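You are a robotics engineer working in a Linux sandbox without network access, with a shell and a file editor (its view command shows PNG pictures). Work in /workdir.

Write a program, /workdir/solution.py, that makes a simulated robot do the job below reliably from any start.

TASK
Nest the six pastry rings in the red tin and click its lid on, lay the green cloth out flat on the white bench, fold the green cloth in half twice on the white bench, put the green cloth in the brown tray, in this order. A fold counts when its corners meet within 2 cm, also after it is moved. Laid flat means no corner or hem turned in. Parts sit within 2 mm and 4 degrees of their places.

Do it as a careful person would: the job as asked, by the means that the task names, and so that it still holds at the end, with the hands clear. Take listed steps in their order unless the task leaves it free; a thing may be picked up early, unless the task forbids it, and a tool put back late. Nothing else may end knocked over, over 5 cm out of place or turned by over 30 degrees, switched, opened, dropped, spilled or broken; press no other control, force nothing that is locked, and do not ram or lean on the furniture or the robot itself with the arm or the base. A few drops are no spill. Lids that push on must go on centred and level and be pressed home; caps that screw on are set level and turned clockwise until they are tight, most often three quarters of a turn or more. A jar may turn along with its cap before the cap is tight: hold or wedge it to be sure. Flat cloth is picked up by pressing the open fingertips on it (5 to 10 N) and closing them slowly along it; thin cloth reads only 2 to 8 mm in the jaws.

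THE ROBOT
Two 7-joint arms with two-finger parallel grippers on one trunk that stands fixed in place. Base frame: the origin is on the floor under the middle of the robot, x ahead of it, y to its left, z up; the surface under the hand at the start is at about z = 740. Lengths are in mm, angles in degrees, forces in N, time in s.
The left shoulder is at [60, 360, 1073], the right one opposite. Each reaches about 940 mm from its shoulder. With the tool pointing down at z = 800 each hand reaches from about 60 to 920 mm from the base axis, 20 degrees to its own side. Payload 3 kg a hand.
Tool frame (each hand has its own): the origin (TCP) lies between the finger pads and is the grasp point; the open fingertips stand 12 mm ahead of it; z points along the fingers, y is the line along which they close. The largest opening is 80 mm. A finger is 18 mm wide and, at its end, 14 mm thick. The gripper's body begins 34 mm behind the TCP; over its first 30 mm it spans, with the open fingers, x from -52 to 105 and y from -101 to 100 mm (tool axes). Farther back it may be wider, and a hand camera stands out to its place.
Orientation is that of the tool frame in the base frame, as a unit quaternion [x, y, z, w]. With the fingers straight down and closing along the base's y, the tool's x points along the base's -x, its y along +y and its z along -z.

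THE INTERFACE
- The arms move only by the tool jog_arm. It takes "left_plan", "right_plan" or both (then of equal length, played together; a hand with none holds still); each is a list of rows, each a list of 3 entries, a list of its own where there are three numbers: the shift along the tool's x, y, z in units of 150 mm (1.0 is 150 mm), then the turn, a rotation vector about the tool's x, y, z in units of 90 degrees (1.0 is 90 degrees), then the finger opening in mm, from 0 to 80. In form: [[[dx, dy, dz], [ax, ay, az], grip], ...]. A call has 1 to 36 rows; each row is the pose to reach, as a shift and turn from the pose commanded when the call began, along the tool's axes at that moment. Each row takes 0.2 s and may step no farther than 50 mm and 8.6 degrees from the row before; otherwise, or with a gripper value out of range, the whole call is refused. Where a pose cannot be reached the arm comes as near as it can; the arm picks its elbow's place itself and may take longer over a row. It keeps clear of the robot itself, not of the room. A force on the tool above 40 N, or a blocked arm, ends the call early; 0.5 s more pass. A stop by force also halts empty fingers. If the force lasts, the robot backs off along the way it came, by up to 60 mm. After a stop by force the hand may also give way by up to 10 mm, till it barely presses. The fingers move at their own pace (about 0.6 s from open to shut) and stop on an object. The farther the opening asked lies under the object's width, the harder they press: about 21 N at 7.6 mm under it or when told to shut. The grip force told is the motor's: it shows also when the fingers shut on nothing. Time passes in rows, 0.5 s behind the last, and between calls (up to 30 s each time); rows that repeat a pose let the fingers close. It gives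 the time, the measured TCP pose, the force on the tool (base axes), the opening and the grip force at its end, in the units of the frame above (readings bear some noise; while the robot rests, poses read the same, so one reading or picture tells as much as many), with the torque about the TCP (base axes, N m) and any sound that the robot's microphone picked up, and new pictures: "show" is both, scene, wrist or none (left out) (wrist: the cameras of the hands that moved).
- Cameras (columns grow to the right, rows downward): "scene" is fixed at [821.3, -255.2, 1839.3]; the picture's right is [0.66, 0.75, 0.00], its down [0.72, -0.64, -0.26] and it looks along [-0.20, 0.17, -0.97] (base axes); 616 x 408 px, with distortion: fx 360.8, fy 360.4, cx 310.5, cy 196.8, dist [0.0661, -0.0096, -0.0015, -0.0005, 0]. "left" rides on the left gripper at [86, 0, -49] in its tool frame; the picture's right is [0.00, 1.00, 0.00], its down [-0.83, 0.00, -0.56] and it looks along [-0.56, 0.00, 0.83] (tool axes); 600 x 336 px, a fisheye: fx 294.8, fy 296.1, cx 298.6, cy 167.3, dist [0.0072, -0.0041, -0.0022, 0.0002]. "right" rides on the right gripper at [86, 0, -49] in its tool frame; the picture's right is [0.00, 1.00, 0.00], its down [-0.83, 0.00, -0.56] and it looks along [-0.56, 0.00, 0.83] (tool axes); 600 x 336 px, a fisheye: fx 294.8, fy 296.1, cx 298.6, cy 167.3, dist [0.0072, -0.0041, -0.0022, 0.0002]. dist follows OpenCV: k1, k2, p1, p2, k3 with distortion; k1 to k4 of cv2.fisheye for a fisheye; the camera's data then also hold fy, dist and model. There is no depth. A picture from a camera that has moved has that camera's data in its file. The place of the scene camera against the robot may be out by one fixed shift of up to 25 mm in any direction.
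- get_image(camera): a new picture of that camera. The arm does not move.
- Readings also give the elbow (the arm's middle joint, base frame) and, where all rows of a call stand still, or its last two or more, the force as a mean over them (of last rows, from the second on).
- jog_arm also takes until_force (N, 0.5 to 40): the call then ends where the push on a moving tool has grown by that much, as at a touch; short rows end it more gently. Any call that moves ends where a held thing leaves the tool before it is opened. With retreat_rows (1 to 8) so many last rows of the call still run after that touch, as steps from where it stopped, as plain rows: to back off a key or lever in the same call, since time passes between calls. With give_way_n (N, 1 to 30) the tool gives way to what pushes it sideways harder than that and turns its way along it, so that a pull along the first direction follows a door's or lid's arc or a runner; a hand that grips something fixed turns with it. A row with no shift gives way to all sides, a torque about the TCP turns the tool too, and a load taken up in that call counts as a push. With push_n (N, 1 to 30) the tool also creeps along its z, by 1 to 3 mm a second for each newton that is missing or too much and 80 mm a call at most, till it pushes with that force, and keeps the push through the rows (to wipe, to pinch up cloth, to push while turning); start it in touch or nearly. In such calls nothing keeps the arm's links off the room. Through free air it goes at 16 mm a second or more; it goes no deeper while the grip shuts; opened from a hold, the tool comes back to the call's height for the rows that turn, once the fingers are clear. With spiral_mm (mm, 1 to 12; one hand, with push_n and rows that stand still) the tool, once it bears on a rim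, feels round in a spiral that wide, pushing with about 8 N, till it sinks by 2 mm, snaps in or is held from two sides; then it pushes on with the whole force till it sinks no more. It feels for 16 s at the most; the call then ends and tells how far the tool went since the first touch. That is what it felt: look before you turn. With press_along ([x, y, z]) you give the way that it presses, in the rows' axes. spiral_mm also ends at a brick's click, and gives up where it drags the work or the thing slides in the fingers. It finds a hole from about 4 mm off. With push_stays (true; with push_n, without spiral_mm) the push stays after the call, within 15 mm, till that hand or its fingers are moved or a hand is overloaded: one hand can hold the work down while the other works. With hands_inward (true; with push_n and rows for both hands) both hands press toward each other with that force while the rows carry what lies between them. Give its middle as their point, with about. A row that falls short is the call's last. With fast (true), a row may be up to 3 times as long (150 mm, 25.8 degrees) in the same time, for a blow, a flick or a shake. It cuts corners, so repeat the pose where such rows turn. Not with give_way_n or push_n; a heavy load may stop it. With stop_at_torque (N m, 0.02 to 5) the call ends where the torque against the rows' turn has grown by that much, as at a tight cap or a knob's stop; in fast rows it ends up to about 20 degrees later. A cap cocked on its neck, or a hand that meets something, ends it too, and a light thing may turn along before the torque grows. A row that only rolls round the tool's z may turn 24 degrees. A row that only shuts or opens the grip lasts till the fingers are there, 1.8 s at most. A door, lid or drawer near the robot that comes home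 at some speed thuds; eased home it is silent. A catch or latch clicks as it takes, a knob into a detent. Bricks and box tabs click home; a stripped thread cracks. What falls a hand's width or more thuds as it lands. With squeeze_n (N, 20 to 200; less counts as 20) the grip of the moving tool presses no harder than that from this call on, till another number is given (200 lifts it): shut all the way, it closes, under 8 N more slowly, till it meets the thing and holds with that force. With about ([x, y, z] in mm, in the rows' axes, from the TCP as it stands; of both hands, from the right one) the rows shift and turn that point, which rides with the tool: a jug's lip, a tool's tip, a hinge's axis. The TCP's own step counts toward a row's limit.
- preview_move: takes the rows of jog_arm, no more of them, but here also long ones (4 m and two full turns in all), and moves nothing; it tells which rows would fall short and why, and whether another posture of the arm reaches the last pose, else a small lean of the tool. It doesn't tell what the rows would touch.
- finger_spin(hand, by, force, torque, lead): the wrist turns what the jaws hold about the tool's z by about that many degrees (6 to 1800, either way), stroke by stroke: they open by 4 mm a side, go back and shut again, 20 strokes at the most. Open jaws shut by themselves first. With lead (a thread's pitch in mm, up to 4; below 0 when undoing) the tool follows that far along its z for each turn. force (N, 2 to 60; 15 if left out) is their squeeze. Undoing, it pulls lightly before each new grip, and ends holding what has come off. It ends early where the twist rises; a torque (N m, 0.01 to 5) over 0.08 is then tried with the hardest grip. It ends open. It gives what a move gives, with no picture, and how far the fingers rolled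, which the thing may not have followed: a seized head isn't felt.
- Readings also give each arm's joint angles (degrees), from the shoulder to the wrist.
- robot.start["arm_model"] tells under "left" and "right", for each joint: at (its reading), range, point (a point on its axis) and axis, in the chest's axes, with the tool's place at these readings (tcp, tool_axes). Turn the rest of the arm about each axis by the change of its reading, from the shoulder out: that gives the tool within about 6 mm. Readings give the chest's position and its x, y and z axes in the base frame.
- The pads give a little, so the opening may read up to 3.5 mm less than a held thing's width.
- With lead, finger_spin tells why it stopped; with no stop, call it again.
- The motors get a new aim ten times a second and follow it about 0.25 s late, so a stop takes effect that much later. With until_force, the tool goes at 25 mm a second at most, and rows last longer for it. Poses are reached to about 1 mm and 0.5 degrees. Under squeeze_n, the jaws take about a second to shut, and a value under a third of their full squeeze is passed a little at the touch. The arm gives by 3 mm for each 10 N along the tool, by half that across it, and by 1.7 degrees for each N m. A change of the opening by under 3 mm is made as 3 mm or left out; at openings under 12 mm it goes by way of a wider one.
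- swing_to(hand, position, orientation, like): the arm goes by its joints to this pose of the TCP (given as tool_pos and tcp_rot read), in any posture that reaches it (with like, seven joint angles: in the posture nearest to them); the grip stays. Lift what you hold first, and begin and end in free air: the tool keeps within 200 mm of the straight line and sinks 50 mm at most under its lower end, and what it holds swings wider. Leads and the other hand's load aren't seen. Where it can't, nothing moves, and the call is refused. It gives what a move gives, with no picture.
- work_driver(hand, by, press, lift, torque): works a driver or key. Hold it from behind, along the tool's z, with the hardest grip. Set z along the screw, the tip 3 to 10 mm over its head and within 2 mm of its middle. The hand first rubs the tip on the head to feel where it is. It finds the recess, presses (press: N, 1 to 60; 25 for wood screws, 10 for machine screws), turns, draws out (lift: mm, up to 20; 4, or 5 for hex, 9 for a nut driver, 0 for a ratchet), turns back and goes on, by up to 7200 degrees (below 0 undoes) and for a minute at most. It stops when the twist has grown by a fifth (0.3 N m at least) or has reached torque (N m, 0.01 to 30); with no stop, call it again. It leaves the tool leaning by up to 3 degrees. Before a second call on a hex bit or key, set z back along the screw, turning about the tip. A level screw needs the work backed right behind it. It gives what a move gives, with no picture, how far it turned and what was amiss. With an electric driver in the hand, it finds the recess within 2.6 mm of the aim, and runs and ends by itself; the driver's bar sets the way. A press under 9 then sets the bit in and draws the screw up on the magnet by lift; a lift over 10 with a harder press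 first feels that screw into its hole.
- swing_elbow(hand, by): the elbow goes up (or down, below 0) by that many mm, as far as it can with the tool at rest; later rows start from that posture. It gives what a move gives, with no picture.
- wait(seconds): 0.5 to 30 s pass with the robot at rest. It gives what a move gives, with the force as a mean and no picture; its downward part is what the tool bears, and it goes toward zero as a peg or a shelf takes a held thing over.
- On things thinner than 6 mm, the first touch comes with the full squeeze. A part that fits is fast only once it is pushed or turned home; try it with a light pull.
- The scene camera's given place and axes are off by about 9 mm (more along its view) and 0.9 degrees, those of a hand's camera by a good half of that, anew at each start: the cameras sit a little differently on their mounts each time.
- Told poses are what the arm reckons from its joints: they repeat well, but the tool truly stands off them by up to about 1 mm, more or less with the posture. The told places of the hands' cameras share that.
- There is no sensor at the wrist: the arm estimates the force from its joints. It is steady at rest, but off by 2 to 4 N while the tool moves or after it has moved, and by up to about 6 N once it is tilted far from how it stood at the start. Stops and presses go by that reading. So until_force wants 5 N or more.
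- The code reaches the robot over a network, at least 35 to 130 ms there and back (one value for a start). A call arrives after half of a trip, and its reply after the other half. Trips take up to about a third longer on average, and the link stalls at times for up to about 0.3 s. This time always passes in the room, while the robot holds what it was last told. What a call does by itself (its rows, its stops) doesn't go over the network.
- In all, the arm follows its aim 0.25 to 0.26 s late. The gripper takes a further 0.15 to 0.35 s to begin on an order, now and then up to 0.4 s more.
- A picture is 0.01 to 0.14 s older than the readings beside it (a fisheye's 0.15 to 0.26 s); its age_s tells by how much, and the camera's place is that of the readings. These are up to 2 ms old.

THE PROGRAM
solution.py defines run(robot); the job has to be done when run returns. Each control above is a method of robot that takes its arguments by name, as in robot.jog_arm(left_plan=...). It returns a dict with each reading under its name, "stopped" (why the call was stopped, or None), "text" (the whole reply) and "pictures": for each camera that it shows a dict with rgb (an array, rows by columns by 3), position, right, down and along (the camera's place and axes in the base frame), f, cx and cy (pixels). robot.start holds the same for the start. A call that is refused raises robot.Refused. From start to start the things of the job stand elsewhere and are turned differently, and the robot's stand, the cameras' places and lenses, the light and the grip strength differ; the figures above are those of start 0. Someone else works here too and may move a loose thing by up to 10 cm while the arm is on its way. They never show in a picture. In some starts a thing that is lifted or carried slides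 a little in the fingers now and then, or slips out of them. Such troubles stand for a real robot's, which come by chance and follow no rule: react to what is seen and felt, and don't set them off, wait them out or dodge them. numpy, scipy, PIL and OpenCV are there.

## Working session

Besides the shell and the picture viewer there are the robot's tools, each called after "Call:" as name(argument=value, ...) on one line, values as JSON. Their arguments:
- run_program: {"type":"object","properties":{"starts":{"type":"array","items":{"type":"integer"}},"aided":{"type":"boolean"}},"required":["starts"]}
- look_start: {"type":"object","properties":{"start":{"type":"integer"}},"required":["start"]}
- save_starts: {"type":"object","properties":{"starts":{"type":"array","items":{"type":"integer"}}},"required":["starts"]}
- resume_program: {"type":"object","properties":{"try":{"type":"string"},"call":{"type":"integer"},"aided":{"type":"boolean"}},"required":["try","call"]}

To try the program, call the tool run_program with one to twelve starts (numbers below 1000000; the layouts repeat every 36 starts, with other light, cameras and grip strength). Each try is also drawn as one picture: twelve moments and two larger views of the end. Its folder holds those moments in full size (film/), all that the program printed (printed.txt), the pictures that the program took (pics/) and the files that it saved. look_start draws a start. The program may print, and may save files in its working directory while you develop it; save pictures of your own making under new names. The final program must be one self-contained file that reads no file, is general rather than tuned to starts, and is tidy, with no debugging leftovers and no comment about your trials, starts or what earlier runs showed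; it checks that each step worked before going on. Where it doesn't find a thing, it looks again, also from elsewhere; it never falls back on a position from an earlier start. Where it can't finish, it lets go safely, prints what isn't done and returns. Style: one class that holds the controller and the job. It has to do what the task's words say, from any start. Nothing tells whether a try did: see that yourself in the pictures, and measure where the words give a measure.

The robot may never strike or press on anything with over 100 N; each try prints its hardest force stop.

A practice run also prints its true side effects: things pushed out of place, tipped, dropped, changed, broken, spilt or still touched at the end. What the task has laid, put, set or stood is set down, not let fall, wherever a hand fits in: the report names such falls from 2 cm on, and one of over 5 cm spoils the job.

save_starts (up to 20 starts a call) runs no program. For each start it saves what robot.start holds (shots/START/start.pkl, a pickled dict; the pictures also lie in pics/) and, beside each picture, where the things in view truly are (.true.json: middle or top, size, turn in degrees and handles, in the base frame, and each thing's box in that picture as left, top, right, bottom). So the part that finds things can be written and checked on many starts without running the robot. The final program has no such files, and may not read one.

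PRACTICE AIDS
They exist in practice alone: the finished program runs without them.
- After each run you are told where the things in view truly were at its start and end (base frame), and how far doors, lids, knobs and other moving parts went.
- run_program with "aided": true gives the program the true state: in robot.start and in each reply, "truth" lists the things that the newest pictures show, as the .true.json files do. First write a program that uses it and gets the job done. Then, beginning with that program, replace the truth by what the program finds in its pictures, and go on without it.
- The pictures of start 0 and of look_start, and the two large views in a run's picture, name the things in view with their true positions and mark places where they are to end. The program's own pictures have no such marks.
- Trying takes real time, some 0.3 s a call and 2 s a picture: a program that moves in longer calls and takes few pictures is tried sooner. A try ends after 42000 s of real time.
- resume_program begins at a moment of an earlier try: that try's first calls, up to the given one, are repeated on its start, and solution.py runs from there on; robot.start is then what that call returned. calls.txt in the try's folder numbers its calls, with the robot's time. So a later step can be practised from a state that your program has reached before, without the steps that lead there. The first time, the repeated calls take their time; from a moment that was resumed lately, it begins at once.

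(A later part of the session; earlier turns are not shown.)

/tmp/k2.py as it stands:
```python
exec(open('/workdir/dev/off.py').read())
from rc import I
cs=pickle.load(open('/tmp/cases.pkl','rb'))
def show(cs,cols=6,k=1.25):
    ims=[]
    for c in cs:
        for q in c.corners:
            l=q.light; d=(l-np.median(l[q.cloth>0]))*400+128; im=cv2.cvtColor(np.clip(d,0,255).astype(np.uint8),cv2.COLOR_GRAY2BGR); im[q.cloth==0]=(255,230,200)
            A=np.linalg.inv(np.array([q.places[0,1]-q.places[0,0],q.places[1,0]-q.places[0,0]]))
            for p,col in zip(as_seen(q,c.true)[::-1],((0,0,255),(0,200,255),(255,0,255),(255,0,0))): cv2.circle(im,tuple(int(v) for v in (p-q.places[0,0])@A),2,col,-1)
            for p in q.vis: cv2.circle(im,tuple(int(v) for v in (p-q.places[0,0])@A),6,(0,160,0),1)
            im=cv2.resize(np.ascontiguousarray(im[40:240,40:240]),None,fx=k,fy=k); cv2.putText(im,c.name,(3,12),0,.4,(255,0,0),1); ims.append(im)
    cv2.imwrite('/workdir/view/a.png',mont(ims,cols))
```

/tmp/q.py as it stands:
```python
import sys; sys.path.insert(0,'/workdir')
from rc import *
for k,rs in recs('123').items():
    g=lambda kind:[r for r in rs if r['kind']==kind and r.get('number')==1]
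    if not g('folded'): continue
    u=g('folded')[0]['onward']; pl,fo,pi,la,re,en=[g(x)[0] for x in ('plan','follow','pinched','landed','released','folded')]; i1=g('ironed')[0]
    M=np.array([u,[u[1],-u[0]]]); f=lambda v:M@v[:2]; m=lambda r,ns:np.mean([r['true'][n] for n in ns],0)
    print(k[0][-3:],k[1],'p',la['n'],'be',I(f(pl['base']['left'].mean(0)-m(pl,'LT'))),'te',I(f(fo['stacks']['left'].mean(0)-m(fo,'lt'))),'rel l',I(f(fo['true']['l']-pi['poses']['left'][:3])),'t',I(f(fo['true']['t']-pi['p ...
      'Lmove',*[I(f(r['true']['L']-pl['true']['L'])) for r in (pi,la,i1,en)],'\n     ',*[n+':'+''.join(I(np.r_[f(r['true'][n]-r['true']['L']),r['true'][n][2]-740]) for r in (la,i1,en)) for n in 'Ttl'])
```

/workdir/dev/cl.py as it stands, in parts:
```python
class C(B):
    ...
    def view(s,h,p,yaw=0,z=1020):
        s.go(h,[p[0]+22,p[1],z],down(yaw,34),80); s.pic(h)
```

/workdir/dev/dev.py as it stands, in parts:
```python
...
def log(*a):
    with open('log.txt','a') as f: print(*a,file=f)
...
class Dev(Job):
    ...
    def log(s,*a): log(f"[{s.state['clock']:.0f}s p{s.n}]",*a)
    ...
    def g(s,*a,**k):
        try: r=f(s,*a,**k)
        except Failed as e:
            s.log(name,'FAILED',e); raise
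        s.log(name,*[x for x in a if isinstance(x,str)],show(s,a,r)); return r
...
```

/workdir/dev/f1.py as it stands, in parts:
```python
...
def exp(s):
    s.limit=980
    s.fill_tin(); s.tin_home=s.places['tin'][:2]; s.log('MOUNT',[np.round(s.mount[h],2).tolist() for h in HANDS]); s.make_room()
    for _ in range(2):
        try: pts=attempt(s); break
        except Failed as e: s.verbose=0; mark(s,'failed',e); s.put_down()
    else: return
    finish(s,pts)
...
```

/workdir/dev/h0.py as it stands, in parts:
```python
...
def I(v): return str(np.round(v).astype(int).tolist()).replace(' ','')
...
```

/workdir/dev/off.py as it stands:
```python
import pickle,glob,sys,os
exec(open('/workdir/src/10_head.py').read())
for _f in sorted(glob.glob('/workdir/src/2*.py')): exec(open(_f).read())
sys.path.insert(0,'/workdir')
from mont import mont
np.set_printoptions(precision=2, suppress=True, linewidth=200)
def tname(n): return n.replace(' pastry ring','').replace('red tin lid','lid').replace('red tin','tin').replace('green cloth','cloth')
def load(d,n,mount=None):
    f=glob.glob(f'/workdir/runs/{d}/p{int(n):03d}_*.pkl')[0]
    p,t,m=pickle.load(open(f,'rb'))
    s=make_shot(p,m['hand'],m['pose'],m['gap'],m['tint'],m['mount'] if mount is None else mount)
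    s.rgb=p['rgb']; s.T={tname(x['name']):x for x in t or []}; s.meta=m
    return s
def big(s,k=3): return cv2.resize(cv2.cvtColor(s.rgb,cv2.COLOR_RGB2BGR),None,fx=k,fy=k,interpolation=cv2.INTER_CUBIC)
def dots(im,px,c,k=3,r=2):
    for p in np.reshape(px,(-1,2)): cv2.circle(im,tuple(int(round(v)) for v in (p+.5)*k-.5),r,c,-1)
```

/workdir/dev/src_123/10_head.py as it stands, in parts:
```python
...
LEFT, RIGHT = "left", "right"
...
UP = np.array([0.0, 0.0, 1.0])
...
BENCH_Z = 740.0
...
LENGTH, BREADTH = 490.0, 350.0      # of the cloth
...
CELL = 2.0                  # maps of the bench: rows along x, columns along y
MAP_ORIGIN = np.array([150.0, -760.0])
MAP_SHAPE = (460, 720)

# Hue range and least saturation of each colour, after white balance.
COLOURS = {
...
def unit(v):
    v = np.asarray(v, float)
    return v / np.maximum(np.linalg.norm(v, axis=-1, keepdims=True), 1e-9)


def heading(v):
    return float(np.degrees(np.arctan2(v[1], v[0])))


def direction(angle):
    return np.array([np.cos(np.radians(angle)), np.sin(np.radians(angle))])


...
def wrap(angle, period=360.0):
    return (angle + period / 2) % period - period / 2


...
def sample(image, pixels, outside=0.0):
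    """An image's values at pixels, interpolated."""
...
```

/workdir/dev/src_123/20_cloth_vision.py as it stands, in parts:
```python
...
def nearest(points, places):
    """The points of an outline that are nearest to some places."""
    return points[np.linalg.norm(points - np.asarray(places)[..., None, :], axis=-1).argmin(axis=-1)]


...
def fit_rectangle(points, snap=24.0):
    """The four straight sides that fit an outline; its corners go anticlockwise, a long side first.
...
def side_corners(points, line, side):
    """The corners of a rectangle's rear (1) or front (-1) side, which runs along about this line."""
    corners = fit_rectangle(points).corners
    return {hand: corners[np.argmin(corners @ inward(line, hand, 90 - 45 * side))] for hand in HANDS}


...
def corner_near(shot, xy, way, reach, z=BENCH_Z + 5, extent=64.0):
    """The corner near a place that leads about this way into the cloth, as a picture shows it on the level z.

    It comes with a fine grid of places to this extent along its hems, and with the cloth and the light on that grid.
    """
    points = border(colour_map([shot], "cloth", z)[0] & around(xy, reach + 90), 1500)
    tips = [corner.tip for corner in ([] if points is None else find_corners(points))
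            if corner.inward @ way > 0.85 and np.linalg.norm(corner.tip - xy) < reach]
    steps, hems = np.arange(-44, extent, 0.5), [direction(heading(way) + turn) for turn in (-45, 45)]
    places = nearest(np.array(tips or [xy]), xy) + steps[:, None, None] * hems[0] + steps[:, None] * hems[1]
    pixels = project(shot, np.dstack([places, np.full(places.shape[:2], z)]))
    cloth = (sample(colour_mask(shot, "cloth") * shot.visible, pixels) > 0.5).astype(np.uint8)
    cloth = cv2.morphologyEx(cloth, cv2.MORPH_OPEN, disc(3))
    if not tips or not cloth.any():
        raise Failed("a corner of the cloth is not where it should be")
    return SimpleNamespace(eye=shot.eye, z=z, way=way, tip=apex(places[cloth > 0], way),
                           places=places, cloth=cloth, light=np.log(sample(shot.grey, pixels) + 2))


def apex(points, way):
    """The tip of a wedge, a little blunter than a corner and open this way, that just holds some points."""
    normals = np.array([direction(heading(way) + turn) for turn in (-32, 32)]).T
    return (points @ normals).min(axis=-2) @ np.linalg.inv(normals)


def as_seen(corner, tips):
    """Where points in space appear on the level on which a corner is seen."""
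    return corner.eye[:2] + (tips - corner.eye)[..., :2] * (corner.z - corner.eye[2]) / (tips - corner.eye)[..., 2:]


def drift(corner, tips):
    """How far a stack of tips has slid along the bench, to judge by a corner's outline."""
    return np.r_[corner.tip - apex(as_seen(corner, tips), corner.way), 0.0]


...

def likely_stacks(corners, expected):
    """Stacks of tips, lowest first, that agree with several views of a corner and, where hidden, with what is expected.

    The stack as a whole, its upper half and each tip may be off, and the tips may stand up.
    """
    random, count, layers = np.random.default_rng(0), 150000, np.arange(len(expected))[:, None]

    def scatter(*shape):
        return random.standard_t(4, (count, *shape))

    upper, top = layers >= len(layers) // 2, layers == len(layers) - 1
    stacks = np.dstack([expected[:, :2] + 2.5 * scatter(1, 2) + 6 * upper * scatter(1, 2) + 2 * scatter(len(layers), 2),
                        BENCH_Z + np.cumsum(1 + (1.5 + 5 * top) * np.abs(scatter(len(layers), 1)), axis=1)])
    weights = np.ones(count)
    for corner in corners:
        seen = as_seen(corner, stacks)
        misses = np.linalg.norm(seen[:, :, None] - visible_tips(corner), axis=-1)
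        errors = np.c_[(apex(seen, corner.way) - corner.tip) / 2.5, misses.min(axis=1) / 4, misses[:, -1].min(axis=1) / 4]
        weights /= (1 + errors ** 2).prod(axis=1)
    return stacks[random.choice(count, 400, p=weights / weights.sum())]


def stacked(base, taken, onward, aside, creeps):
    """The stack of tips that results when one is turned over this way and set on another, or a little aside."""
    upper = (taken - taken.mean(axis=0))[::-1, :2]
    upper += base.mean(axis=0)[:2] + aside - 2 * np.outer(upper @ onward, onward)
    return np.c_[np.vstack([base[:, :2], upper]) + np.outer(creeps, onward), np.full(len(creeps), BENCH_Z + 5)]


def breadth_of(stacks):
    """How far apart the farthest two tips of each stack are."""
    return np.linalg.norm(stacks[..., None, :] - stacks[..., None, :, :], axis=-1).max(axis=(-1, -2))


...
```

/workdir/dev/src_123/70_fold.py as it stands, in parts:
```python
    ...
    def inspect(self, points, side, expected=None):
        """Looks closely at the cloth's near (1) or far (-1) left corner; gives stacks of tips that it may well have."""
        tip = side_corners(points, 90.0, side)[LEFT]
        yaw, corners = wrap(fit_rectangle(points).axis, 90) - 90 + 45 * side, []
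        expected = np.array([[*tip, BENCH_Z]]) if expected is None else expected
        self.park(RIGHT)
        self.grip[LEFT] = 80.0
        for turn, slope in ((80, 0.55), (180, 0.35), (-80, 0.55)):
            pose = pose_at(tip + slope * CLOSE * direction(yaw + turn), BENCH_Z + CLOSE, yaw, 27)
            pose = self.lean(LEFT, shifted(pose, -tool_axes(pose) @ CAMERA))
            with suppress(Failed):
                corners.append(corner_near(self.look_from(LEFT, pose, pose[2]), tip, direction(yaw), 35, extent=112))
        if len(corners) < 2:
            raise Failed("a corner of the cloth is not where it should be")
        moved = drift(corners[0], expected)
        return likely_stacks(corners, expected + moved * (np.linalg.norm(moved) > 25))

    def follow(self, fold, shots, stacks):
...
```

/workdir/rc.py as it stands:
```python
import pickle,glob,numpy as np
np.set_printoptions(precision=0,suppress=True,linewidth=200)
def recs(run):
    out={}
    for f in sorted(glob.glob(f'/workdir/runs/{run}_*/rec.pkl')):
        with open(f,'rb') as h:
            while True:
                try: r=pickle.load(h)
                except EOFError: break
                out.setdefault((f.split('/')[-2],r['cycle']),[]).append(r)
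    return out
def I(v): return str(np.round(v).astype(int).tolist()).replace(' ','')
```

```bash
cd /workdir && cat > /tmp/k6.py <<'E'
exec(open('/tmp/k2.py').read())
import time
P=dict(sa=1.3,ea=.03,st=2.3,et=.05,sv=2.5,ev=.2,so=1.5,eo=.03,sc=3.,ec=.03,common=4.,upper=5.,each=3.,h=8.,cov=1.,bias=1.)
def agree(err,s,e): return np.log(np.exp(-.5*(err/s)**2)+e/(1+(err/(6*s))**2))
def prep(c):
    for q in c.corners:
        q.outside=cv2.distanceTransform(1-q.cloth,cv2.DIST_L2,3)/2
        q.hems=np.array([direction(heading(q.way)+t) for t in (-45,45)])
    tips=side_corners(c.points,90.,c.side)
    c.crease=tips[RIGHT] if len(c.true)==2 else side_corners(c.points,90.,-1)[LEFT]
    r=fit_rectangle(c.points,snap=0); c.crease=nearest(r.corners,c.crease)
    c.onward=direction(wrap(r.axis,90)+(90 if len(c.true)==2 else 180))
    m=drift(c.corners[0],c.expected); c.exp=c.expected+m*(np.linalg.norm(m)>25)
    if int(c.name[:3])>=180 and len(c.true)==4: c.exp=c.exp+np.outer([-3.5,3.5,-1,-4.5],[1,0,0])
for c in cs: prep(c)
HALF={n:np.median([(c.true[:,:2].mean(0)-c.crease)@c.onward for c in cs if len(c.true)==n]) for n in (2,4)}
def fitness(c,stacks,P):
    tot=agree((stacks[...,:2].mean(1)-c.crease)@c.onward-HALF[len(c.true)],P['sc'],P['ec'])
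    for q in c.corners:
        seen=as_seen(q,stacks); al=(seen-q.places[0,0])@q.hems.T
        cov=np.triu((al[:,:,None]-al[:,None]).min(-1)-1,1).max(-1)*P['cov']
        mis=np.linalg.norm(seen[:,:,None]-q.vis-P['bias']*q.way,axis=-1)+cov[...,None]
        tot=tot+agree(np.linalg.norm(apex(seen,q.way)-q.tip,axis=1),P['sa'],P['ea'])+agree(mis.min(1),P['sv'],P['ev']).sum(1)+agree(mis[:,-1].min(1),P['st'],P['et'])+agree(sample(q.outside,2*al[...,::-1],30.),P['so'],P['eo']).sum(1)
    return tot
def smc(c,P,count=600,stages=50,seed=0):
    R=np.random.default_rng(seed); n=len(c.exp); L=np.arange(n)[:,None]
    def build(d): return np.dstack([c.exp[:,:2]+P['common']*d[:,-1:,:2]+P['upper']*(L>=n//2)*d[:,-2:-1,:2]+P['each']*d[:,:n,:2],BENCH_Z+np.cumsum(.7+np.where(L==n-1,P['h'],1.4)*np.abs(d[:,:n,2:]),axis=1)])
    d=R.standard_t(4,(count,n+2,3)); f=fitness(c,build(d),P)
    for heat in np.arange(1,stages+1)/stages:
        w=np.exp((f-f.max())/stages); k=np.searchsorted(np.cumsum(w/w.sum()),(np.arange(count)+R.random())/count*.999999); d,f=d[k],f[k]
        e=np.where(R.random(d.shape)<2/d[0].size,R.standard_t(4,d.shape),d); g=fitness(c,build(e),P)
        a=np.log(R.random(count))<heat*(g-f); d[a],f[a]=e[a],g[a]
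    return build(d)
def ev(P,v=False,ns=(2,4),**k):
    for n in ns:
        E=[];B=[];Z=[]
        for c in cs:
            if len(c.true)!=n: continue
            s=smc(c,P,**k); b=breadth_of(s); t=breadth_of(c.true); B.append((t,np.median(b),np.mean(b<20))); E.append(np.abs(s.mean(0)-c.true))
            if v: print(c.name[:3],f"{t:.0f}/{np.median(b):.0f}/{np.mean(b<20):.2f}",end='  ')
        B=np.array(B); ok=B[:,0]<40; e=(B[:,1]-B[:,0])[ok]
        print(('\n' if v else '')+f"n{n} bias {e.mean():.1f} rms {e.std():.1f} brier {np.mean((B[:,2]-(B[:,0]<20))**2):.3f}",np.round(np.mean(np.array(E)[ok],0).ravel(),1))
E
cat > /tmp/k7.py <<'E'
exec(open('/tmp/k6.py').read())
print(HALF,[np.round([(c.true[:,:2].mean(0)-c.crease)@c.onward for c in cs if len(c.true)==n]).astype(int).tolist() for n in (2,4)])
t=time.time(); ev(P,True); print(time.time()-t); ev(P,True,(4,),seed=1,count=1000,stages=120)
E
time python3 /tmp/k7.py
```

```text
{2: np.float64(243.06591284877135), 4: np.float64(175.94928282678725)} [[243, 244, 244, 246, 244, 242, 240, 234, 244, 191, 244, 238, 239, 245, 241, 246, 243, 243, 245, 242, 248, 229, 247, 241, 244, 240, 217, 231, 242, 238, 243, 244, 241, 247, 244, 244, 245, 238, 242, 245, 229, 242, 241, 242, 246, 249, 247, 243], [174, 173, 173, 168, 176, 176, 176, 169, 182, 176, 172, 177, 176, 177, 175, 176, 173]]
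144 11/10/1.00  144 17/16/1.00  147 3/5/1.00  147 9/8/1.00  148 23/19/0.74  148 17/17/0.90  150 53/52/0.04  150 28/14/0.69  152 10/6/1.00  152 68/64/0.00  153 9/8/1.00  153 7/8/1.00  154 13/12/1.00  154 11/8/1.00  157 19/16/0.94  157 25/23/0.04  165 6/5/1.00  165 33/32/0.00  173 9/9/1.00  173 22/23/0.29  180 23/10/0.84  180 42/41/0.01  180 5/9/0.99  180 10/10/0.99  181 5/8/1.00  181 25/15/0.96  183 21/20/0.50  183 16/12/0.92  186 12/12/0.97  186 21/22/0.36  187 24/18/0.85  187 17/17/1.00  188 15/14/1.00  188 9/7/1.00  192 14/11/1.00  192 3/6/0.98  192 14/14/0.99  192 11/11/1.00  195 6/10/0.89  195 19/13/0.99  195 24/5/1.00  195 7/7/1.00  197 17/16/0.97  197 14/12/1.00  199 19/20/0.48  199 10/12/0.98  199 12/14/0.87  199 28/26/0.00  
n2 bias -1.8 rms 4.5 brier 0.108 [3. 2. 3. 3. 3. 3.]
144 27/24/0.12  147 30/27/0.06  148 33/28/0.00  150 56/31/0.11  154 19/20/0.51  157 36/31/0.00  165 24/25/0.01  173 28/18/0.80  181 19/23/0.23  186 25/24/0.01  187 30/16/0.79  188 28/19/0.66  192 15/15/0.94  192 17/16/0.90  195 16/14/0.96  197 44/36/0.00  199 25/20/0.57  
n4 bias -3.5 rms 4.7 brier 0.172 [5. 4. 1. 4. 4. 2. 3. 5. 2. 1. 2. 5.]
8.346088647842407
144 27/23/0.11  147 30/27/0.04  148 33/32/0.00  150 56/39/0.09  154 19/20/0.54  157 36/32/0.00  165 24/25/0.01  173 28/21/0.46  181 19/26/0.10  186 25/23/0.10  187 30/16/0.88  188 28/18/0.73  192 15/15/0.93  192 17/16/0.87  195 16/14/0.97  197 44/35/0.00  199 25/20/0.42  
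n4 bias -3.0 rms 4.8 brier 0.162 [4. 3. 1. 5. 4. 2. 3. 4. 2. 1. 2. 4.]
real	0m22.201s
user	0m22.144s
sys	0m0.252s
```

```bash
cd /workdir && cat > /tmp/k8.py <<'E'
exec(open('/tmp/k6.py').read())
for c in cs:
    if len(c.true)==4:
        s=smc(c,P,count=1000,stages=80); b=breadth_of(s)
        print(c.name[:3],f"{breadth_of(c.true):.0f}/{np.median(b):.0f} f {fitness(c,c.true[None],P)[0]:.0f}/{fitness(c,s,P).mean():.0f}",'true',I(c.true-[*c.true[:,:2].mean(0),740]),'err',I(s.mean(0)-c.true))
c=cs[2]; print([I(q.eye-[*q.tip,740]) for q in c.corners])
E
time python3 /tmp/k8.py
```

```text
144 27/23 f -10/-19 true [[4,10,1],[5,-1,4],[-8,-8,-7],[-1,0,18]] err [[1,1,1],[-1,2,-1],[1,0,12],[1,2,-3]]
147 30/25 f -13/-15 true [[-6,-1,2],[-7,-6,3],[-2,4,7],[14,4,22]] err [[8,-1,0],[5,6,1],[2,-4,-1],[1,-1,-5]]
148 33/31 f -7/-10 true [[12,16,5],[9,-8,2],[-12,-6,2],[-9,-2,14]] err [[-6,-15,-3],[3,23,2],[0,4,4],[6,5,-4]]
150 56/25 f -36/-45 true [[18,20,7],[2,-33,1],[-4,11,3],[-16,3,11]] err [[-10,-8,-5],[-2,40,3],[4,-8,3],[0,1,-2]]
154 19/20 f -7/-9 true [[4,6,1],[-8,-8,2],[-1,0,4],[4,2,12]] err [[1,0,0],[5,-1,1],[-5,-9,1],[1,-1,-2]]
157 36/31 f -28/-24 true [[-3,7,4],[8,-2,9],[-15,-11,1],[9,5,22]] err [[3,-2,-2],[-6,-5,-6],[1,0,4],[1,1,-5]]
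165 24/24 f -2/-11 true [[-1,-3,1],[-6,3,1],[-2,9,12],[10,-9,15]] err [[-1,-8,4],[3,5,7],[-6,-22,-2],[1,0,0]]
173 28/18 f -27/-10 true [[3,3,3],[0,-2,4],[-8,9,7],[5,-10,23]] err [[-4,0,1],[-5,1,2],[3,-9,1],[0,11,-10]]
181 19/23 f -3/-5 true [[4,-4,4],[6,-2,5],[-12,2,1],[3,4,13]] err [[2,6,-3],[3,3,-2],[1,-1,3],[1,-1,-3]]
186 25/23 f -5/-9 true [[2,3,1],[-10,6,1],[9,7,5],[0,-16,4]] err [[8,1,0],[5,0,2],[-13,-7,-1],[0,3,3]]
187 30/16 f -8/-8 true [[14,1,1],[7,0,1],[-11,5,3],[-11,-5,17]] err [[-19,-3,0],[-13,0,2],[-1,-6,2],[0,0,-5]]
188 28/18 f -17/-10 true [[4,8,1],[-2,-5,4],[-6,-1,7],[4,-3,27]] err [[1,-2,1],[3,0,0],[1,-3,-1],[0,1,-14]]
192 15/15 f -2/-3 true [[-2,0,2],[4,-2,3],[-6,1,6],[6,1,15]] err [[2,-2,0],[1,0,1],[0,-1,0],[-1,0,-3]]
192 17/16 f -2/-3 true [[0,-2,4],[4,-6,4],[-3,2,7],[0,6,14]] err [[7,0,-2],[-2,5,0],[-1,-2,-1],[0,-1,-1]]
195 16/14 f -5/-3 true [[0,5,1],[1,-1,4],[-4,-2,3],[4,-2,15]] err [[4,-2,0],[-1,-2,-1],[2,-5,2],[0,0,-4]]
197 44/36 f -3/-7 true [[8,4,4],[19,0,3],[-25,-6,1],[-2,2,5]] err [[-8,-1,-3],[-9,-5,0],[-1,-1,3],[-1,-3,2]]
199 25/20 f -5/-2 true [[-8,-7,1],[6,0,4],[-7,5,3],[10,3,16]] err [[4,11,1],[-10,2,-1],[6,-3,2],[1,0,-3]]
['[56,56,157]', '[-42,39,159]', '[-45,-64,158]']
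real	0m9.992s
user	0m9.808s
sys	0m0.331s
```

```bash
cd /workdir && cat > /tmp/k9.py <<'E'
exec(open('/tmp/k2.py').read())
for s in (0,2,4,6,8):
  for y in (0,):
    B=[]
    for c in cs:
        if len(c.true)==4 and int(c.name[:3])>=180:
            t=c.true.copy(); t[2:,0]+=s; t[2:,1]+=y; B.append(breadth_of(t))
    print(s,y,I(B))
for x in (0,-3):
  for s in (0,2,4):
    B=[]
    for c in cs:
        if len(c.true)==2 and int(c.name[:3])>=180:
            t=c.true.copy(); t[1,0]+=x; t[1,1]+=s; B.append(breadth_of(t))
    print(x,s,I(np.sort(np.reshape(B,(-1,2)).max(1))))
E
python3 /tmp/k9.py; python3 /tmp/q.py | head -60
```

```text
0 0 [19,25,30,28,15,17,16,44,25]
2 0 [19,25,29,28,16,17,17,42,27]
4 0 [19,26,27,29,18,16,18,40,28]
6 0 [19,27,26,29,19,17,19,38,30]
8 0 [19,29,24,29,21,17,20,36,32]
0 0 [10,14,14,15,17,19,19,21,21,24,24,25,28,42]
0 2 [8,13,14,14,16,18,20,20,22,23,24,26,29,42]
0 4 [6,12,15,15,16,17,18,22,23,23,24,28,30,42]
-3 0 [11,12,13,16,16,17,20,20,23,24,25,26,30,45]
-3 2 [10,12,12,14,15,18,18,19,24,24,25,26,31,45]
-3 4 [9,12,12,13,14,17,18,19,23,24,26,28,32,45]
181 1 p 124 be [-3,2] te [-4,3] rel l [-84,24] t [-76,10] Lmove [-6,-2] [2,-4] [3,-3] [2,-2] 
      T:[-2,4,10][-1,3,8][-2,3,5] t:[-111,6,24][-46,-6,34][16,7,1] l:[-103,12,16][-56,7,12][1,8,13]
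186 1 p 104 be [0,2] te [-6,7] rel l [-85,6] t [-70,20] Lmove [-5,1] [12,3] [10,2] [7,4] 
      T:[10,4,2][11,2,1][12,3,1] t:[-109,3,15][-7,4,5][-7,4,5] l:[-118,-11,16][-64,-21,26][2,-19,4]
187 1 p 90 be [3,-3] te [0,1] rel l [-88,18] t [-74,28] Lmove [-4,-4] [-4,-4] [-7,-4] [-11,-3] 
      T:[1,-13,22][7,-2,1][7,-1,1] t:[-91,-2,9][25,1,4][25,2,3] l:[-105,-14,8][-48,-13,10][25,-7,17]
188 1 p 115 be [-1,0] te [-2,0] rel l [-83,24] t [-77,20] Lmove [-6,-1] [-2,0] [-2,-1] [-2,-1] 
      T:[2,-13,5][2,-12,4][3,-14,4] t:[-98,-8,10][6,-9,7][7,-10,7] l:[-113,-4,8][-53,-8,15][-2,-11,27]
192 1 p 92 be [2,0] te [3,0] rel l [-88,20] t [-87,23] Lmove [-6,0] [3,0] [3,-3] [1,-2] 
      T:[-9,-2,11][-6,-1,4][-6,-1,3] t:[-119,0,10][4,1,6][4,1,6] l:[-123,-2,9][-61,-9,26][-8,2,15]
192 2 p 146 be [3,1] te [-1,0] rel l [-85,24] t [-78,16] Lmove [-6,-1] [7,-4] [4,-3] [4,-1] 
      T:[-11,0,8][-5,-4,5][-4,-5,4] t:[-110,2,8][3,3,8][3,3,7] l:[-117,10,7][-61,6,15][0,8,14]
195 1 p 94 be [-3,2] te [-1,2] rel l [-84,25] t [-78,15] Lmove [-5,-1] [4,1] [2,4] [0,5] 
      T:[-1,-5,9][-1,-6,5][-1,-6,4] t:[-108,-6,12][3,-7,4][5,-7,3] l:[-121,0,10][-23,-9,25][-3,-7,15]
197 1 p 89 be [2,1] te [1,0] rel l [-86,24] t [-81,15] Lmove [-6,-1] [-1,-2] [-3,-2] [-3,-2] 
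      T:[-12,-8,16][-11,-3,7][-11,-3,3] t:[-104,-9,13][-64,-15,11][32,-12,1] l:[-119,-4,14][-54,-4,16][10,-2,5]
199 1 p 91 be [4,0] te [-2,-1] rel l [-84,19] t [-84,23] Lmove [-4,-2] [6,-4] [2,-3] [-1,0] 
      T:[-16,10,4][-14,8,7][-14,7,4] t:[-130,9,11][-48,3,33][-1,12,3] l:[-140,5,12][-72,2,16][-18,10,16]
```

```bash
cd /workdir && python3 - <<'E'
s=open('/tmp/k6.py').read()
s=s.replace("seen=as_seen(q,stacks); al=","seen=as_seen(q,stacks); low=as_seen(q,stacks-P['sag']*np.maximum(stacks[...,2:]-BENCH_Z-5,0)*UP); al=").replace("np.linalg.norm(seen[:,:,None]-q.vis","np.linalg.norm(low[:,:,None]-q.vis").replace("bias=1.)","bias=1.,sag=.3,h0=0.)").replace("np.cumsum(.7+np.where(L==n-1,P['h'],1.4)*np.abs(d[:,:n,2:])","np.cumsum(.7+np.abs(np.where(L==n-1,P['h'],1.4)*d[:,:n,2:]+P['h0']*(L==n-1))")
open('/tmp/k6.py','w').write(s)
E
cat > /tmp/k7.py <<'E'
exec(open('/tmp/k6.py').read())
P.update(h=6,h0=9)
ev(P,True,stages=80)
HALF[4]=175
for ch in (dict(),dict(sag=.2),dict(sag=.4),dict(cov=0),dict(sc=300),dict(so=100),dict(sa=2),dict(ev=.08),dict(common=5,upper=7,each=4),dict(sa=1,st=2,sv=2)):
    print(ch,end=' '); ev({**P,**ch},False,(4,),stages=80)
E
time python3 /tmp/k7.py
```

```text
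144 11/10/1.00  144 17/17/0.97  147 3/6/1.00  147 9/9/1.00  148 23/22/0.29  148 17/18/0.89  150 53/52/0.03  150 28/26/0.38  152 10/7/1.00  152 68/28/0.00  153 9/8/1.00  153 7/9/1.00  154 13/12/1.00  154 11/9/1.00  157 19/18/0.82  157 25/23/0.01  165 6/8/0.99  165 33/32/0.00  173 9/9/1.00  173 22/24/0.33  180 23/19/0.54  180 42/44/0.00  180 5/10/0.99  180 10/13/0.99  181 5/9/1.00  181 25/15/0.99  183 21/12/0.86  183 16/14/0.95  186 12/12/0.96  186 21/26/0.16  187 24/20/0.53  187 17/17/0.98  188 15/15/1.00  188 9/8/1.00  192 14/13/1.00  192 3/7/1.00  192 14/12/0.99  192 11/12/1.00  195 6/9/0.98  195 19/14/0.98  195 24/5/1.00  195 7/9/1.00  197 17/18/0.74  197 14/13/1.00  199 19/22/0.16  199 10/12/0.98  199 12/17/0.77  199 28/27/0.00  
n2 bias -0.6 rms 4.2 brier 0.094 [2. 3. 2. 3. 3. 2.]
144 27/23/0.14  147 30/28/0.01  148 33/30/0.00  150 56/33/0.08  154 19/20/0.56  157 36/33/0.00  165 24/26/0.00  173 28/20/0.45  181 19/22/0.32  186 25/24/0.00  187 30/18/0.81  188 28/18/0.69  192 15/16/0.92  192 17/17/0.82  195 16/15/0.96  197 44/37/0.00  199 25/21/0.20  
n4 bias -2.7 rms 4.3 brier 0.123 [5. 3. 1. 4. 4. 2. 2. 4. 3. 2. 2. 3.]
{} n4 bias -2.5 rms 4.6 brier 0.134 [4. 4. 1. 4. 4. 2. 2. 4. 2. 1. 2. 3.]
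{'sag': 0.2} n4 bias -3.1 rms 4.2 brier 0.121 [4. 4. 1. 4. 3. 2. 2. 4. 3. 1. 2. 4.]
{'sag': 0.4} n4 bias -1.9 rms 4.5 brier 0.122 [4. 4. 1. 4. 4. 2. 2. 4. 3. 2. 2. 3.]
{'cov': 0} n4 bias -1.5 rms 5.3 brier 0.162 [5. 4. 1. 4. 4. 2. 2. 5. 2. 2. 1. 3.]
{'sc': 300} n4 bias -2.9 rms 4.2 brier 0.134 [5. 4. 1. 4. 4. 2. 3. 4. 2. 1. 2. 3.]
{'so': 100} n4 bias -2.3 rms 4.7 brier 0.112 [6. 3. 1. 5. 4. 2. 4. 5. 3. 2. 3. 3.]
{'sa': 2} n4 bias -2.5 rms 4.3 brier 0.131 [4. 4. 1. 4. 4. 2. 2. 4. 2. 2. 2. 3.]
{'ev': 0.08} n4 bias -1.9 rms 4.5 brier 0.100 [4. 4. 1. 4. 4. 2. 2. 5. 2. 2. 3. 3.]
{'common': 5, 'upper': 7, 'each': 4} n4 bias -1.5 rms 4.7 brier 0.135 [5. 4. 1. 5. 4. 2. 2. 5. 2. 1. 1. 3.]
{'sa': 1, 'st': 2, 'sv': 2} n4 bias -2.2 rms 4.5 brier 0.110 [4. 4. 1. 4. 4. 2. 3. 4. 3. 1. 2. 3.]
real	1m11.360s
user	1m11.357s
sys	0m0.184s
```

```bash
cd /workdir && cat > /tmp/k7.py <<'E'
exec(open('/tmp/k6.py').read())
P.update(h=6,h0=9,sag=.35,ev=.08,sa=1.1,st=2.2,sv=2.2,ea=.002,common=4.5,upper=6,each=3.3)
HALF[4]=175
import sys
for ch in eval(sys.argv[1]):
    print(ch); ev({**P,**ch},True,(4,),stages=120,count=1000)
E
time (python3 /tmp/k7.py "[{},dict(sc=300,so=100)]" > /tmp/o1 & python3 /tmp/k7.py "[dict(so=100),dict(so=100,sc=2.5,et=.15,ev=.12)]" > /tmp/o2; wait); cat /tmp/o1 /tmp/o2
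```

```text
{}
144 27/24/0.04  147 30/30/0.00  148 33/32/0.00  150 56/42/0.01  154 19/20/0.56  157 36/33/0.00  165 24/27/0.01  173 28/22/0.19  181 19/25/0.07  186 25/25/0.00  187 30/18/0.70  188 28/19/0.64  192 15/17/0.89  192 17/17/0.79  195 16/16/0.94  197 44/38/0.00  199 25/23/0.06  
n4 bias -1.7 rms 4.4 brier 0.120 [4. 4. 1. 5. 4. 2. 2. 4. 2. 1. 2. 3.]
{'sc': 300, 'so': 100}
144 27/23/0.18  147 30/28/0.00  148 33/30/0.00  150 56/31/0.06  154 19/20/0.51  157 36/33/0.00  165 24/29/0.00  173 28/32/0.09  181 19/21/0.40  186 25/25/0.00  187 30/17/0.88  188 28/20/0.52  192 15/17/0.83  192 17/19/0.67  195 16/17/0.80  197 44/39/0.00  199 25/23/0.05  
n4 bias -1.4 rms 4.5 brier 0.110 [6. 4. 1. 5. 4. 2. 4. 6. 2. 2. 1. 2.]
{'so': 100}
144 27/23/0.21  147 30/30/0.00  148 33/31/0.00  150 56/31/0.03  154 19/20/0.51  157 36/34/0.00  165 24/32/0.00  173 28/22/0.19  181 19/24/0.14  186 25/25/0.00  187 30/19/0.66  188 28/21/0.39  192 15/17/0.86  192 17/18/0.74  195 16/16/0.88  197 44/35/0.00  199 25/23/0.06  
n4 bias -1.3 rms 4.6 brier 0.104 [5. 4. 1. 5. 5. 2. 3. 6. 2. 1. 2. 2.]
{'so': 100, 'sc': 2.5, 'et': 0.15, 'ev': 0.12}
144 27/23/0.24  147 30/28/0.01  148 33/31/0.00  150 56/30/0.02  154 19/19/0.62  157 36/33/0.00  165 24/28/0.00  173 28/28/0.12  181 19/30/0.08  186 25/25/0.00  187 30/19/0.64  188 28/21/0.35  192 15/17/0.82  192 17/18/0.72  195 16/17/0.78  197 44/38/0.00  199 25/23/0.05  
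n4 bias -0.8 rms 4.9 brier 0.103 [5. 4. 1. 5. 5. 2. 2. 5. 2. 2. 1. 2.]
real	0m32.778s
user	1m2.934s
sys	0m1.553s
```

```bash
cd /workdir && cat > /tmp/e1.py <<'E'
exec(open('/workdir/dev/ed.py').read())
f='/workdir/src/20_cloth_vision.py'
s=open(f).read()
a=s.index('def likely_stacks'); b=s.index('def stacked(')
s=s[:a]+'''def agreement(errors, scale, doubt):
    """The log likelihood of errors in measurements that are about this exact, but now and then wrong."""
    return np.log(np.exp(-(errors / scale) ** 2 / 2) + doubt / (1 + (errors / scale / 6) ** 2))


def view_fitness(corner):
    """A function that tells how well stacks of tips, lowest first, agree with a view of a corner."""
    found, outside = visible_tips(corner) + corner.way, cv2.distanceTransform(1 - corner.cloth, cv2.DIST_L2, 3) * FINE

    def fitness(stacks):
        seen = as_seen(corner, stacks)
        inside = (seen - corner.places[0, 0]) @ corner.hems.T
        hidden = np.triu((inside[:, :, None] - inside[:, None]).min(axis=-1) - 1, 1).max(axis=-1)
        # The hems of a tip that stands up seem to meet below it.
        meetings = as_seen(corner, stacks - 0.35 * np.maximum(stacks[..., 2:] - BENCH_Z - 5, 0) * UP)
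        misses = np.linalg.norm(meetings[:, :, None] - found, axis=-1) + hidden[..., None]
        return (agreement(np.linalg.norm(apex(seen, corner.way) - corner.tip, axis=1), 1.1, 0.003)
                + agreement(sample(outside, inside[..., ::-1] / FINE, 30.0), 2.5, 0.1).sum(axis=1)
                + agreement(misses.min(axis=1), 2.2, 0.1).sum(axis=1) + agreement(misses[:, -1].min(axis=1), 2.2, 0.1))

    return fitness


def likely_stacks(corners, expected, middle, onward, count=1000, stages=120):
    """Stacks of tips, lowest first, that agree with several views of a corner and, where hidden, with what is expected.

    The stack as a whole, its upper half and each tip may be off, and the tips may stand up.  As the
    cloth keeps its length, their mean lies about as far onward as this middle.  Found by annealing.
    """
    random, layers = np.random.default_rng(0), np.arange(len(expected))[:, None]
    upper, top = layers >= len(layers) // 2, layers == len(layers) - 1
    views = [view_fitness(corner) for corner in corners]

    def build(draws):
        shifts = 4.5 * draws[:, :1] + 6 * upper * draws[:, 1:2] + 3.3 * draws[:, 2:]
        rises = 0.7 + np.abs(np.where(top, 6, 1.4) * draws[:, 2:, 2:] + 9 * top * (layers > 0))
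        return np.dstack([expected[:, :2] + shifts[..., :2], BENCH_Z + np.cumsum(rises, axis=1)])

    def rate(draws):
        stacks = build(draws)
        return sum(view(stacks) for view in views) + agreement((stacks[..., :2].mean(axis=1) - middle) @ onward, 2.7, 0.03)

    draws = random.standard_t(4, (count, len(layers) + 2, 3))
    ratings = rate(draws)
    for stage in range(1, stages + 1):
        shares = np.cumsum(np.exp((ratings - ratings.max()) / stages))
        kept = np.searchsorted(shares, (np.arange(count) + random.uniform(0, 0.99)) / count * shares[-1])
        trials = np.where(random.random(draws.shape) < 2 / draws[0].size, random.standard_t(4, draws.shape), draws[kept])
        rated = rate(trials)
        better = random.exponential(size=count) > (ratings[kept] - rated) * stage / stages
        draws, ratings = np.where(better[:, None, None], trials, draws[kept]), np.where(better, rated, ratings[kept])
    return build(draws)


'''+s[b:]
s=s.replace("""    steps, hems = np.arange(-44, extent, 0.5), [direction(heading(way) + turn) for turn in (-45, 45)]""","""    steps, hems = np.arange(-44, extent, FINE), np.array([direction(heading(way) + turn) for turn in (-45, 45)])""")
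s=s.replace("""SimpleNamespace(eye=shot.eye, z=z, way=way, tip=apex(places[cloth > 0], way),""","""SimpleNamespace(eye=shot.eye, z=z, way=way, hems=hems, tip=apex(places[cloth > 0], way),""")
open(f,'w').write(s)
f='/workdir/src/10_head.py'; s=open(f).read()
s=s.replace("MAP_ORIGIN = ","FINE = 0.5                  # the grid on which a corner of the cloth is studied\nMAP_ORIGIN = ",1) if 0 else s.replace("MAP_SHAPE = (460, 720)\n","MAP_SHAPE = (460, 720)\nFINE = 0.5                  # the grid on which a corner of the cloth is studied\n",1)
open(f,'w').write(s)
f='/workdir/src/70_fold.py'; s=open(f).read()
s=s.replace("""        tip = side_corners(points, 90.0, side)[LEFT]
        yaw, corners = wrap(fit_rectangle(points).axis, 90) - 90 + 45 * side, []
""","""        tip, rectangle = side_corners(points, 90.0, side)[LEFT], fit_rectangle(points, snap=0)
        skew = wrap(rectangle.axis, 90)
        yaw, corners = skew - 90 + 45 * side, []
""")
s=s.replace("""        return likely_stacks(corners, expected + moved * (np.linalg.norm(moved) > 25))
""","""        run = BREADTH / 2 * direction(skew + 180) if len(expected) > 2 else (LENGTH - 4) / len(expected) * direction(skew + 90)
        return likely_stacks(corners, expected + moved * (np.linalg.norm(moved) > 25),
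                             nearest(rectangle.corners, tip - run) + run, unit(run))
""")
open(f,'w').write(s)
E
python3 /tmp/e1.py; cat > /tmp/k7.py <<'E'
exec(open('/tmp/k2.py').read())
import sys
B=[];E=[]
for c in cs:
    if len(c.true)!=int(sys.argv[1]): continue
    for q in c.corners: q.hems=np.array([direction(heading(q.way)+t) for t in (-45,45)])
    visible_tips=lambda q:q.vis
    r=fit_rectangle(c.points,snap=0); skew=wrap(r.axis,90); e=c.expected
    if int(c.name[:3])>=180 and len(c.true)==4: e=e+np.outer([-3.5,3.5,-1,-4.5],[1,0,0])
    m=drift(c.corners[0],e); run=BREADTH/2*direction(skew+180) if len(e)>2 else (LENGTH-4)/len(e)*direction(skew+90)
    s=likely_stacks(c.corners,e+m*(np.linalg.norm(m)>25),nearest(r.corners,c.tip-run)+run,unit(run)); b=breadth_of(s); t=breadth_of(c.true)
    print(c.name[:3],f"{t:.0f}/{np.median(b):.0f}/{np.mean(b<20):.2f}",end='  '); B.append((np.mean(b<20)-(t<20))**2); E.append(np.abs(s.mean(0)-c.true))
print(np.mean(B),np.median(E,0).round(1).tolist())
E
time (python3 /tmp/k7.py 2 > /tmp/o1 & python3 /tmp/k7.py 4 > /tmp/o2; wait); cat /tmp/o1 /tmp/o2; python3 sq.py 123; python3 sq.py 117
```

```text
144 11/10/1.00  144 17/17/0.95  147 3/6/1.00  147 9/9/1.00  148 23/22/0.12  148 17/19/0.78  150 53/52/0.12  150 28/26/0.31  152 10/7/1.00  152 68/65/0.00  153 9/9/1.00  153 7/11/1.00  154 13/12/1.00  154 11/9/1.00  157 19/19/0.63  157 25/24/0.00  165 6/12/0.98  165 33/33/0.00  173 9/10/1.00  173 22/23/0.19  180 23/19/0.61  180 42/42/0.00  180 5/10/0.99  180 10/15/0.97  181 5/9/1.00  181 25/16/0.99  183 21/22/0.14  183 16/16/0.93  186 12/13/0.92  186 21/30/0.01  187 24/20/0.48  187 17/18/0.91  188 15/15/1.00  188 9/8/1.00  192 14/13/1.00  192 3/7/1.00  192 14/14/1.00  192 11/13/1.00  195 6/9/0.98  195 19/15/0.95  195 24/14/0.93  195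 7/9/1.00  197 17/20/0.43  197 14/13/1.00  199 19/23/0.12  199 10/13/0.94  199 12/13/0.87  199 28/28/0.00  0.0821841875 [[1.1, 1.3, 1.1], [1.5, 1.7, 1.4]]
144 27/25/0.01  147 30/30/0.00  148 33/33/0.00  150 56/24/0.08  154 19/19/0.64  157 36/33/0.00  165 24/28/0.00  173 28/23/0.19  181 19/24/0.20  186 25/25/0.00  187 30/18/0.74  188 28/21/0.39  192 15/17/0.86  192 17/18/0.74  195 16/16/0.92  197 44/44/0.00  199 25/23/0.07  0.095261 [[3.7, 1.8, 0.6], [3.6, 3.3, 1.1], [1.6, 2.6, 1.7], [1.1, 1.2, 1.8]]
123:180 D564>93(p51) F431>166(p57) N432>173(p60) FLAT 253s
       D565>81(p91) F411>158(p97) N390>164(p100) D565>93(p103) F428ii>168(p111) FLAT 535s
       D565>97(p141) F371
123:181 D544>92(p65) F407>150(p71) N325>138(p74) D566>96(p77) F432ii>156(p84) Fo412>135(p87) F414i>169(p93) FLAT 740s
123:183 D563>100(p49) F399>168(p55) FLAT 205s
       D498>89(p90) Fx>88(p95) Fx>89(p100) Fx D566>98(p110) F395ii>169(p117) N431i>173(p121) No432>147(p125) N410
123:186 D527>88(p51) F408>136(p57) N353>146(p60) D526>91(p64) F406>163(p70) N430>168(p73) FLAT 586s
123:187 D541>93(p54) F430>168(p59) FLAT 187s
       Dx>44(p102) D537>85(p107) F406>145(p112) N368>148(p115) D519>100(p119) Fx D494>81(p125) F430
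123:188 D524>95(p67) D563>81(p72) F375>150(p78) N431i>170(p84) FLAT 396s
       Dx>33(p128) Dx D563
123:190 D521>93(p51) F366>142(p57) N353>144(p60) D561>91(p64) F370>141(p70) N346>141(p73) D564>94(p76) F418>147(p82) N328>146(p85) F387>153(p89) D564>94(p92) F409>146(p98) N336>144(p101) D487
123:192 D564>100(p55) F430>168(p61) FLAT 224s
       D515>99(p104) F432>136(p109) N378>162(p112) F429>171(p115) FLAT 359s
123:193 D509>101(p56) D564>80(p61) F388>150(p67) N346>145(p70) D565>96(p73) F379>129(p79) N361>146(p82) D524>96(p85) F359>134(p91) N353>156(p94) D539
123:195 D539>93(p52) F430i>168(p60) N431>168(p63) FLAT 315s
       D564>98(p111) F406i>156(p119) N432>168(p122) F432>167(p126) FLAT 555s
       D562
123:197 D564>100(p49) F430>161(p55) N432>168(p58) FLAT 257s
       D565>95(p104) F429>153(p110) N350>154(p113) F387i>158(p118) D516>101(p122) F410
123:199 Dx>39(p51) D565>96(p54) F431>166(p60) FLAT 221s
       D564>99(p106) F431>170(p112) FLAT 319s
       D565>80(p143) F406>157(p149) N431
117:144 D489>85(p51) F383>147(p57) N378>156(p61) D548>90(p64) F400>160(p70) N431>165(p73) FLAT 527s
117:147 D564>97(p47) F430i>164(p53) N431>167(p56) FLAT 290s
       D500>86(p104) F381>148(p109) N381>141(p112) D565
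117:148 D542>100(p47) F402i>162(p53) N430i>171(p57) FLAT 336s
       D522>86(p102) F432>134(p107) N332>142(p110) F289>130(p113) D513
117:150 Dx D543>93(p58) F431i>155(p64) N432i>173(p69) FLAT 395s
       Dx>33(p121) D565
117:152 D517>97(p52) F402>148(p58) N349>151(p61) D544>97(p64) F407>166(p70) N432>171(p73) FLAT 536s
       D480>100(p107) D536
117:153 D498>104(p61) D547>95(p66) F392ii>162(p73) Fo401>132(p76) D564>98(p79) F407i>167(p86) FLAT 749s
       Dx D479
117:154 D545>95(p57) F432i>156(p64) N431>169(p67) FLAT 328s
117:157 D565>90(p51) F395>160(p57) N432>171(p61) FLAT 284s
       D546>92(p113) F387ii
117:159 D563>100(p48) F398i>157(p55) N432>169(p59) FLAT 314s
       Dx Dx Dx D565>84(p83) F386i>161(p91) N412>161(p95) D565>95(p98) F400
117:165 D514>96(p56) F386i>169(p62) N431i>171(p66) No432ii>151(p70) N431>171(p73) FLAT 493s
117:173 D564>98(p51) F402i>159(p58) N432i>171(p64) FLAT 370s
       D564>99(p86) F429i>169(p93) Fo432>144(p96) F431>168(p99) FLAT 468s
117:178 D527>60(p52) D516>102(p55) F382ii>161(p62) Fo398>131(p65) Dx D565>57(p69) D564>84(p72) F373>137(p78) N324
real	0m22.550s
user	0m37.135s
sys	0m0.654s
```

```bash
cd /workdir && cat sq.py | head -30; sed -n 1,400p runs/123_start190/log.txt | awk '$1>380 && $1<800' | cut -c1-150 | head -90
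```

```text
import sys,re,glob
# sq.py RUN.. : one line per spread: D=diagonal lay, F/N=lay by far/near edge (o=over) with span>area
for r in sys.argv[1:]:
  for d in sorted(glob.glob(f'runs/{r}*')):
    out=[]; act=''; span=''; pend=False; t0=0
    for l in open(d+'/log.txt'):
        m=re.match(r'\[(\d+)s p(\d+)\] (.*)',l)
        if not m: continue
        t,b=int(m[1]),m[3]
        if b.startswith('make_room'): t0=t
        if b.startswith('cloth_outline area'): a=b.split()[2]; p=m[2]
        elif b.startswith(('choose_edge','MARK flat')):
            if pend: out[-1]+=f'>{a}(p{p})'; pend=False
            if b.startswith('MARK'): out.append(f'FLAT {t-t0}s\n      ')
            else: act='D' if 'none' in b else ('F' if 'way 1' in b else 'N')+('o' if 'OVER' in b else '')
        elif b.startswith('stretch') and 'FAILED' not in b: span=b.split()[1]
        elif b.startswith('lay_by_'):
            out.append(('D' if 'diag' in b else act)+('x' if 'FAILED' in b else span)); pend=True
        elif b.startswith('open_corner') and out: out[-1]+='i'
        elif b.startswith(('fold_over','fold_first','fold_second','MARK probed')): t0=t
    print(d[5:].replace('_start',':'),' '.join(out).strip())
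```

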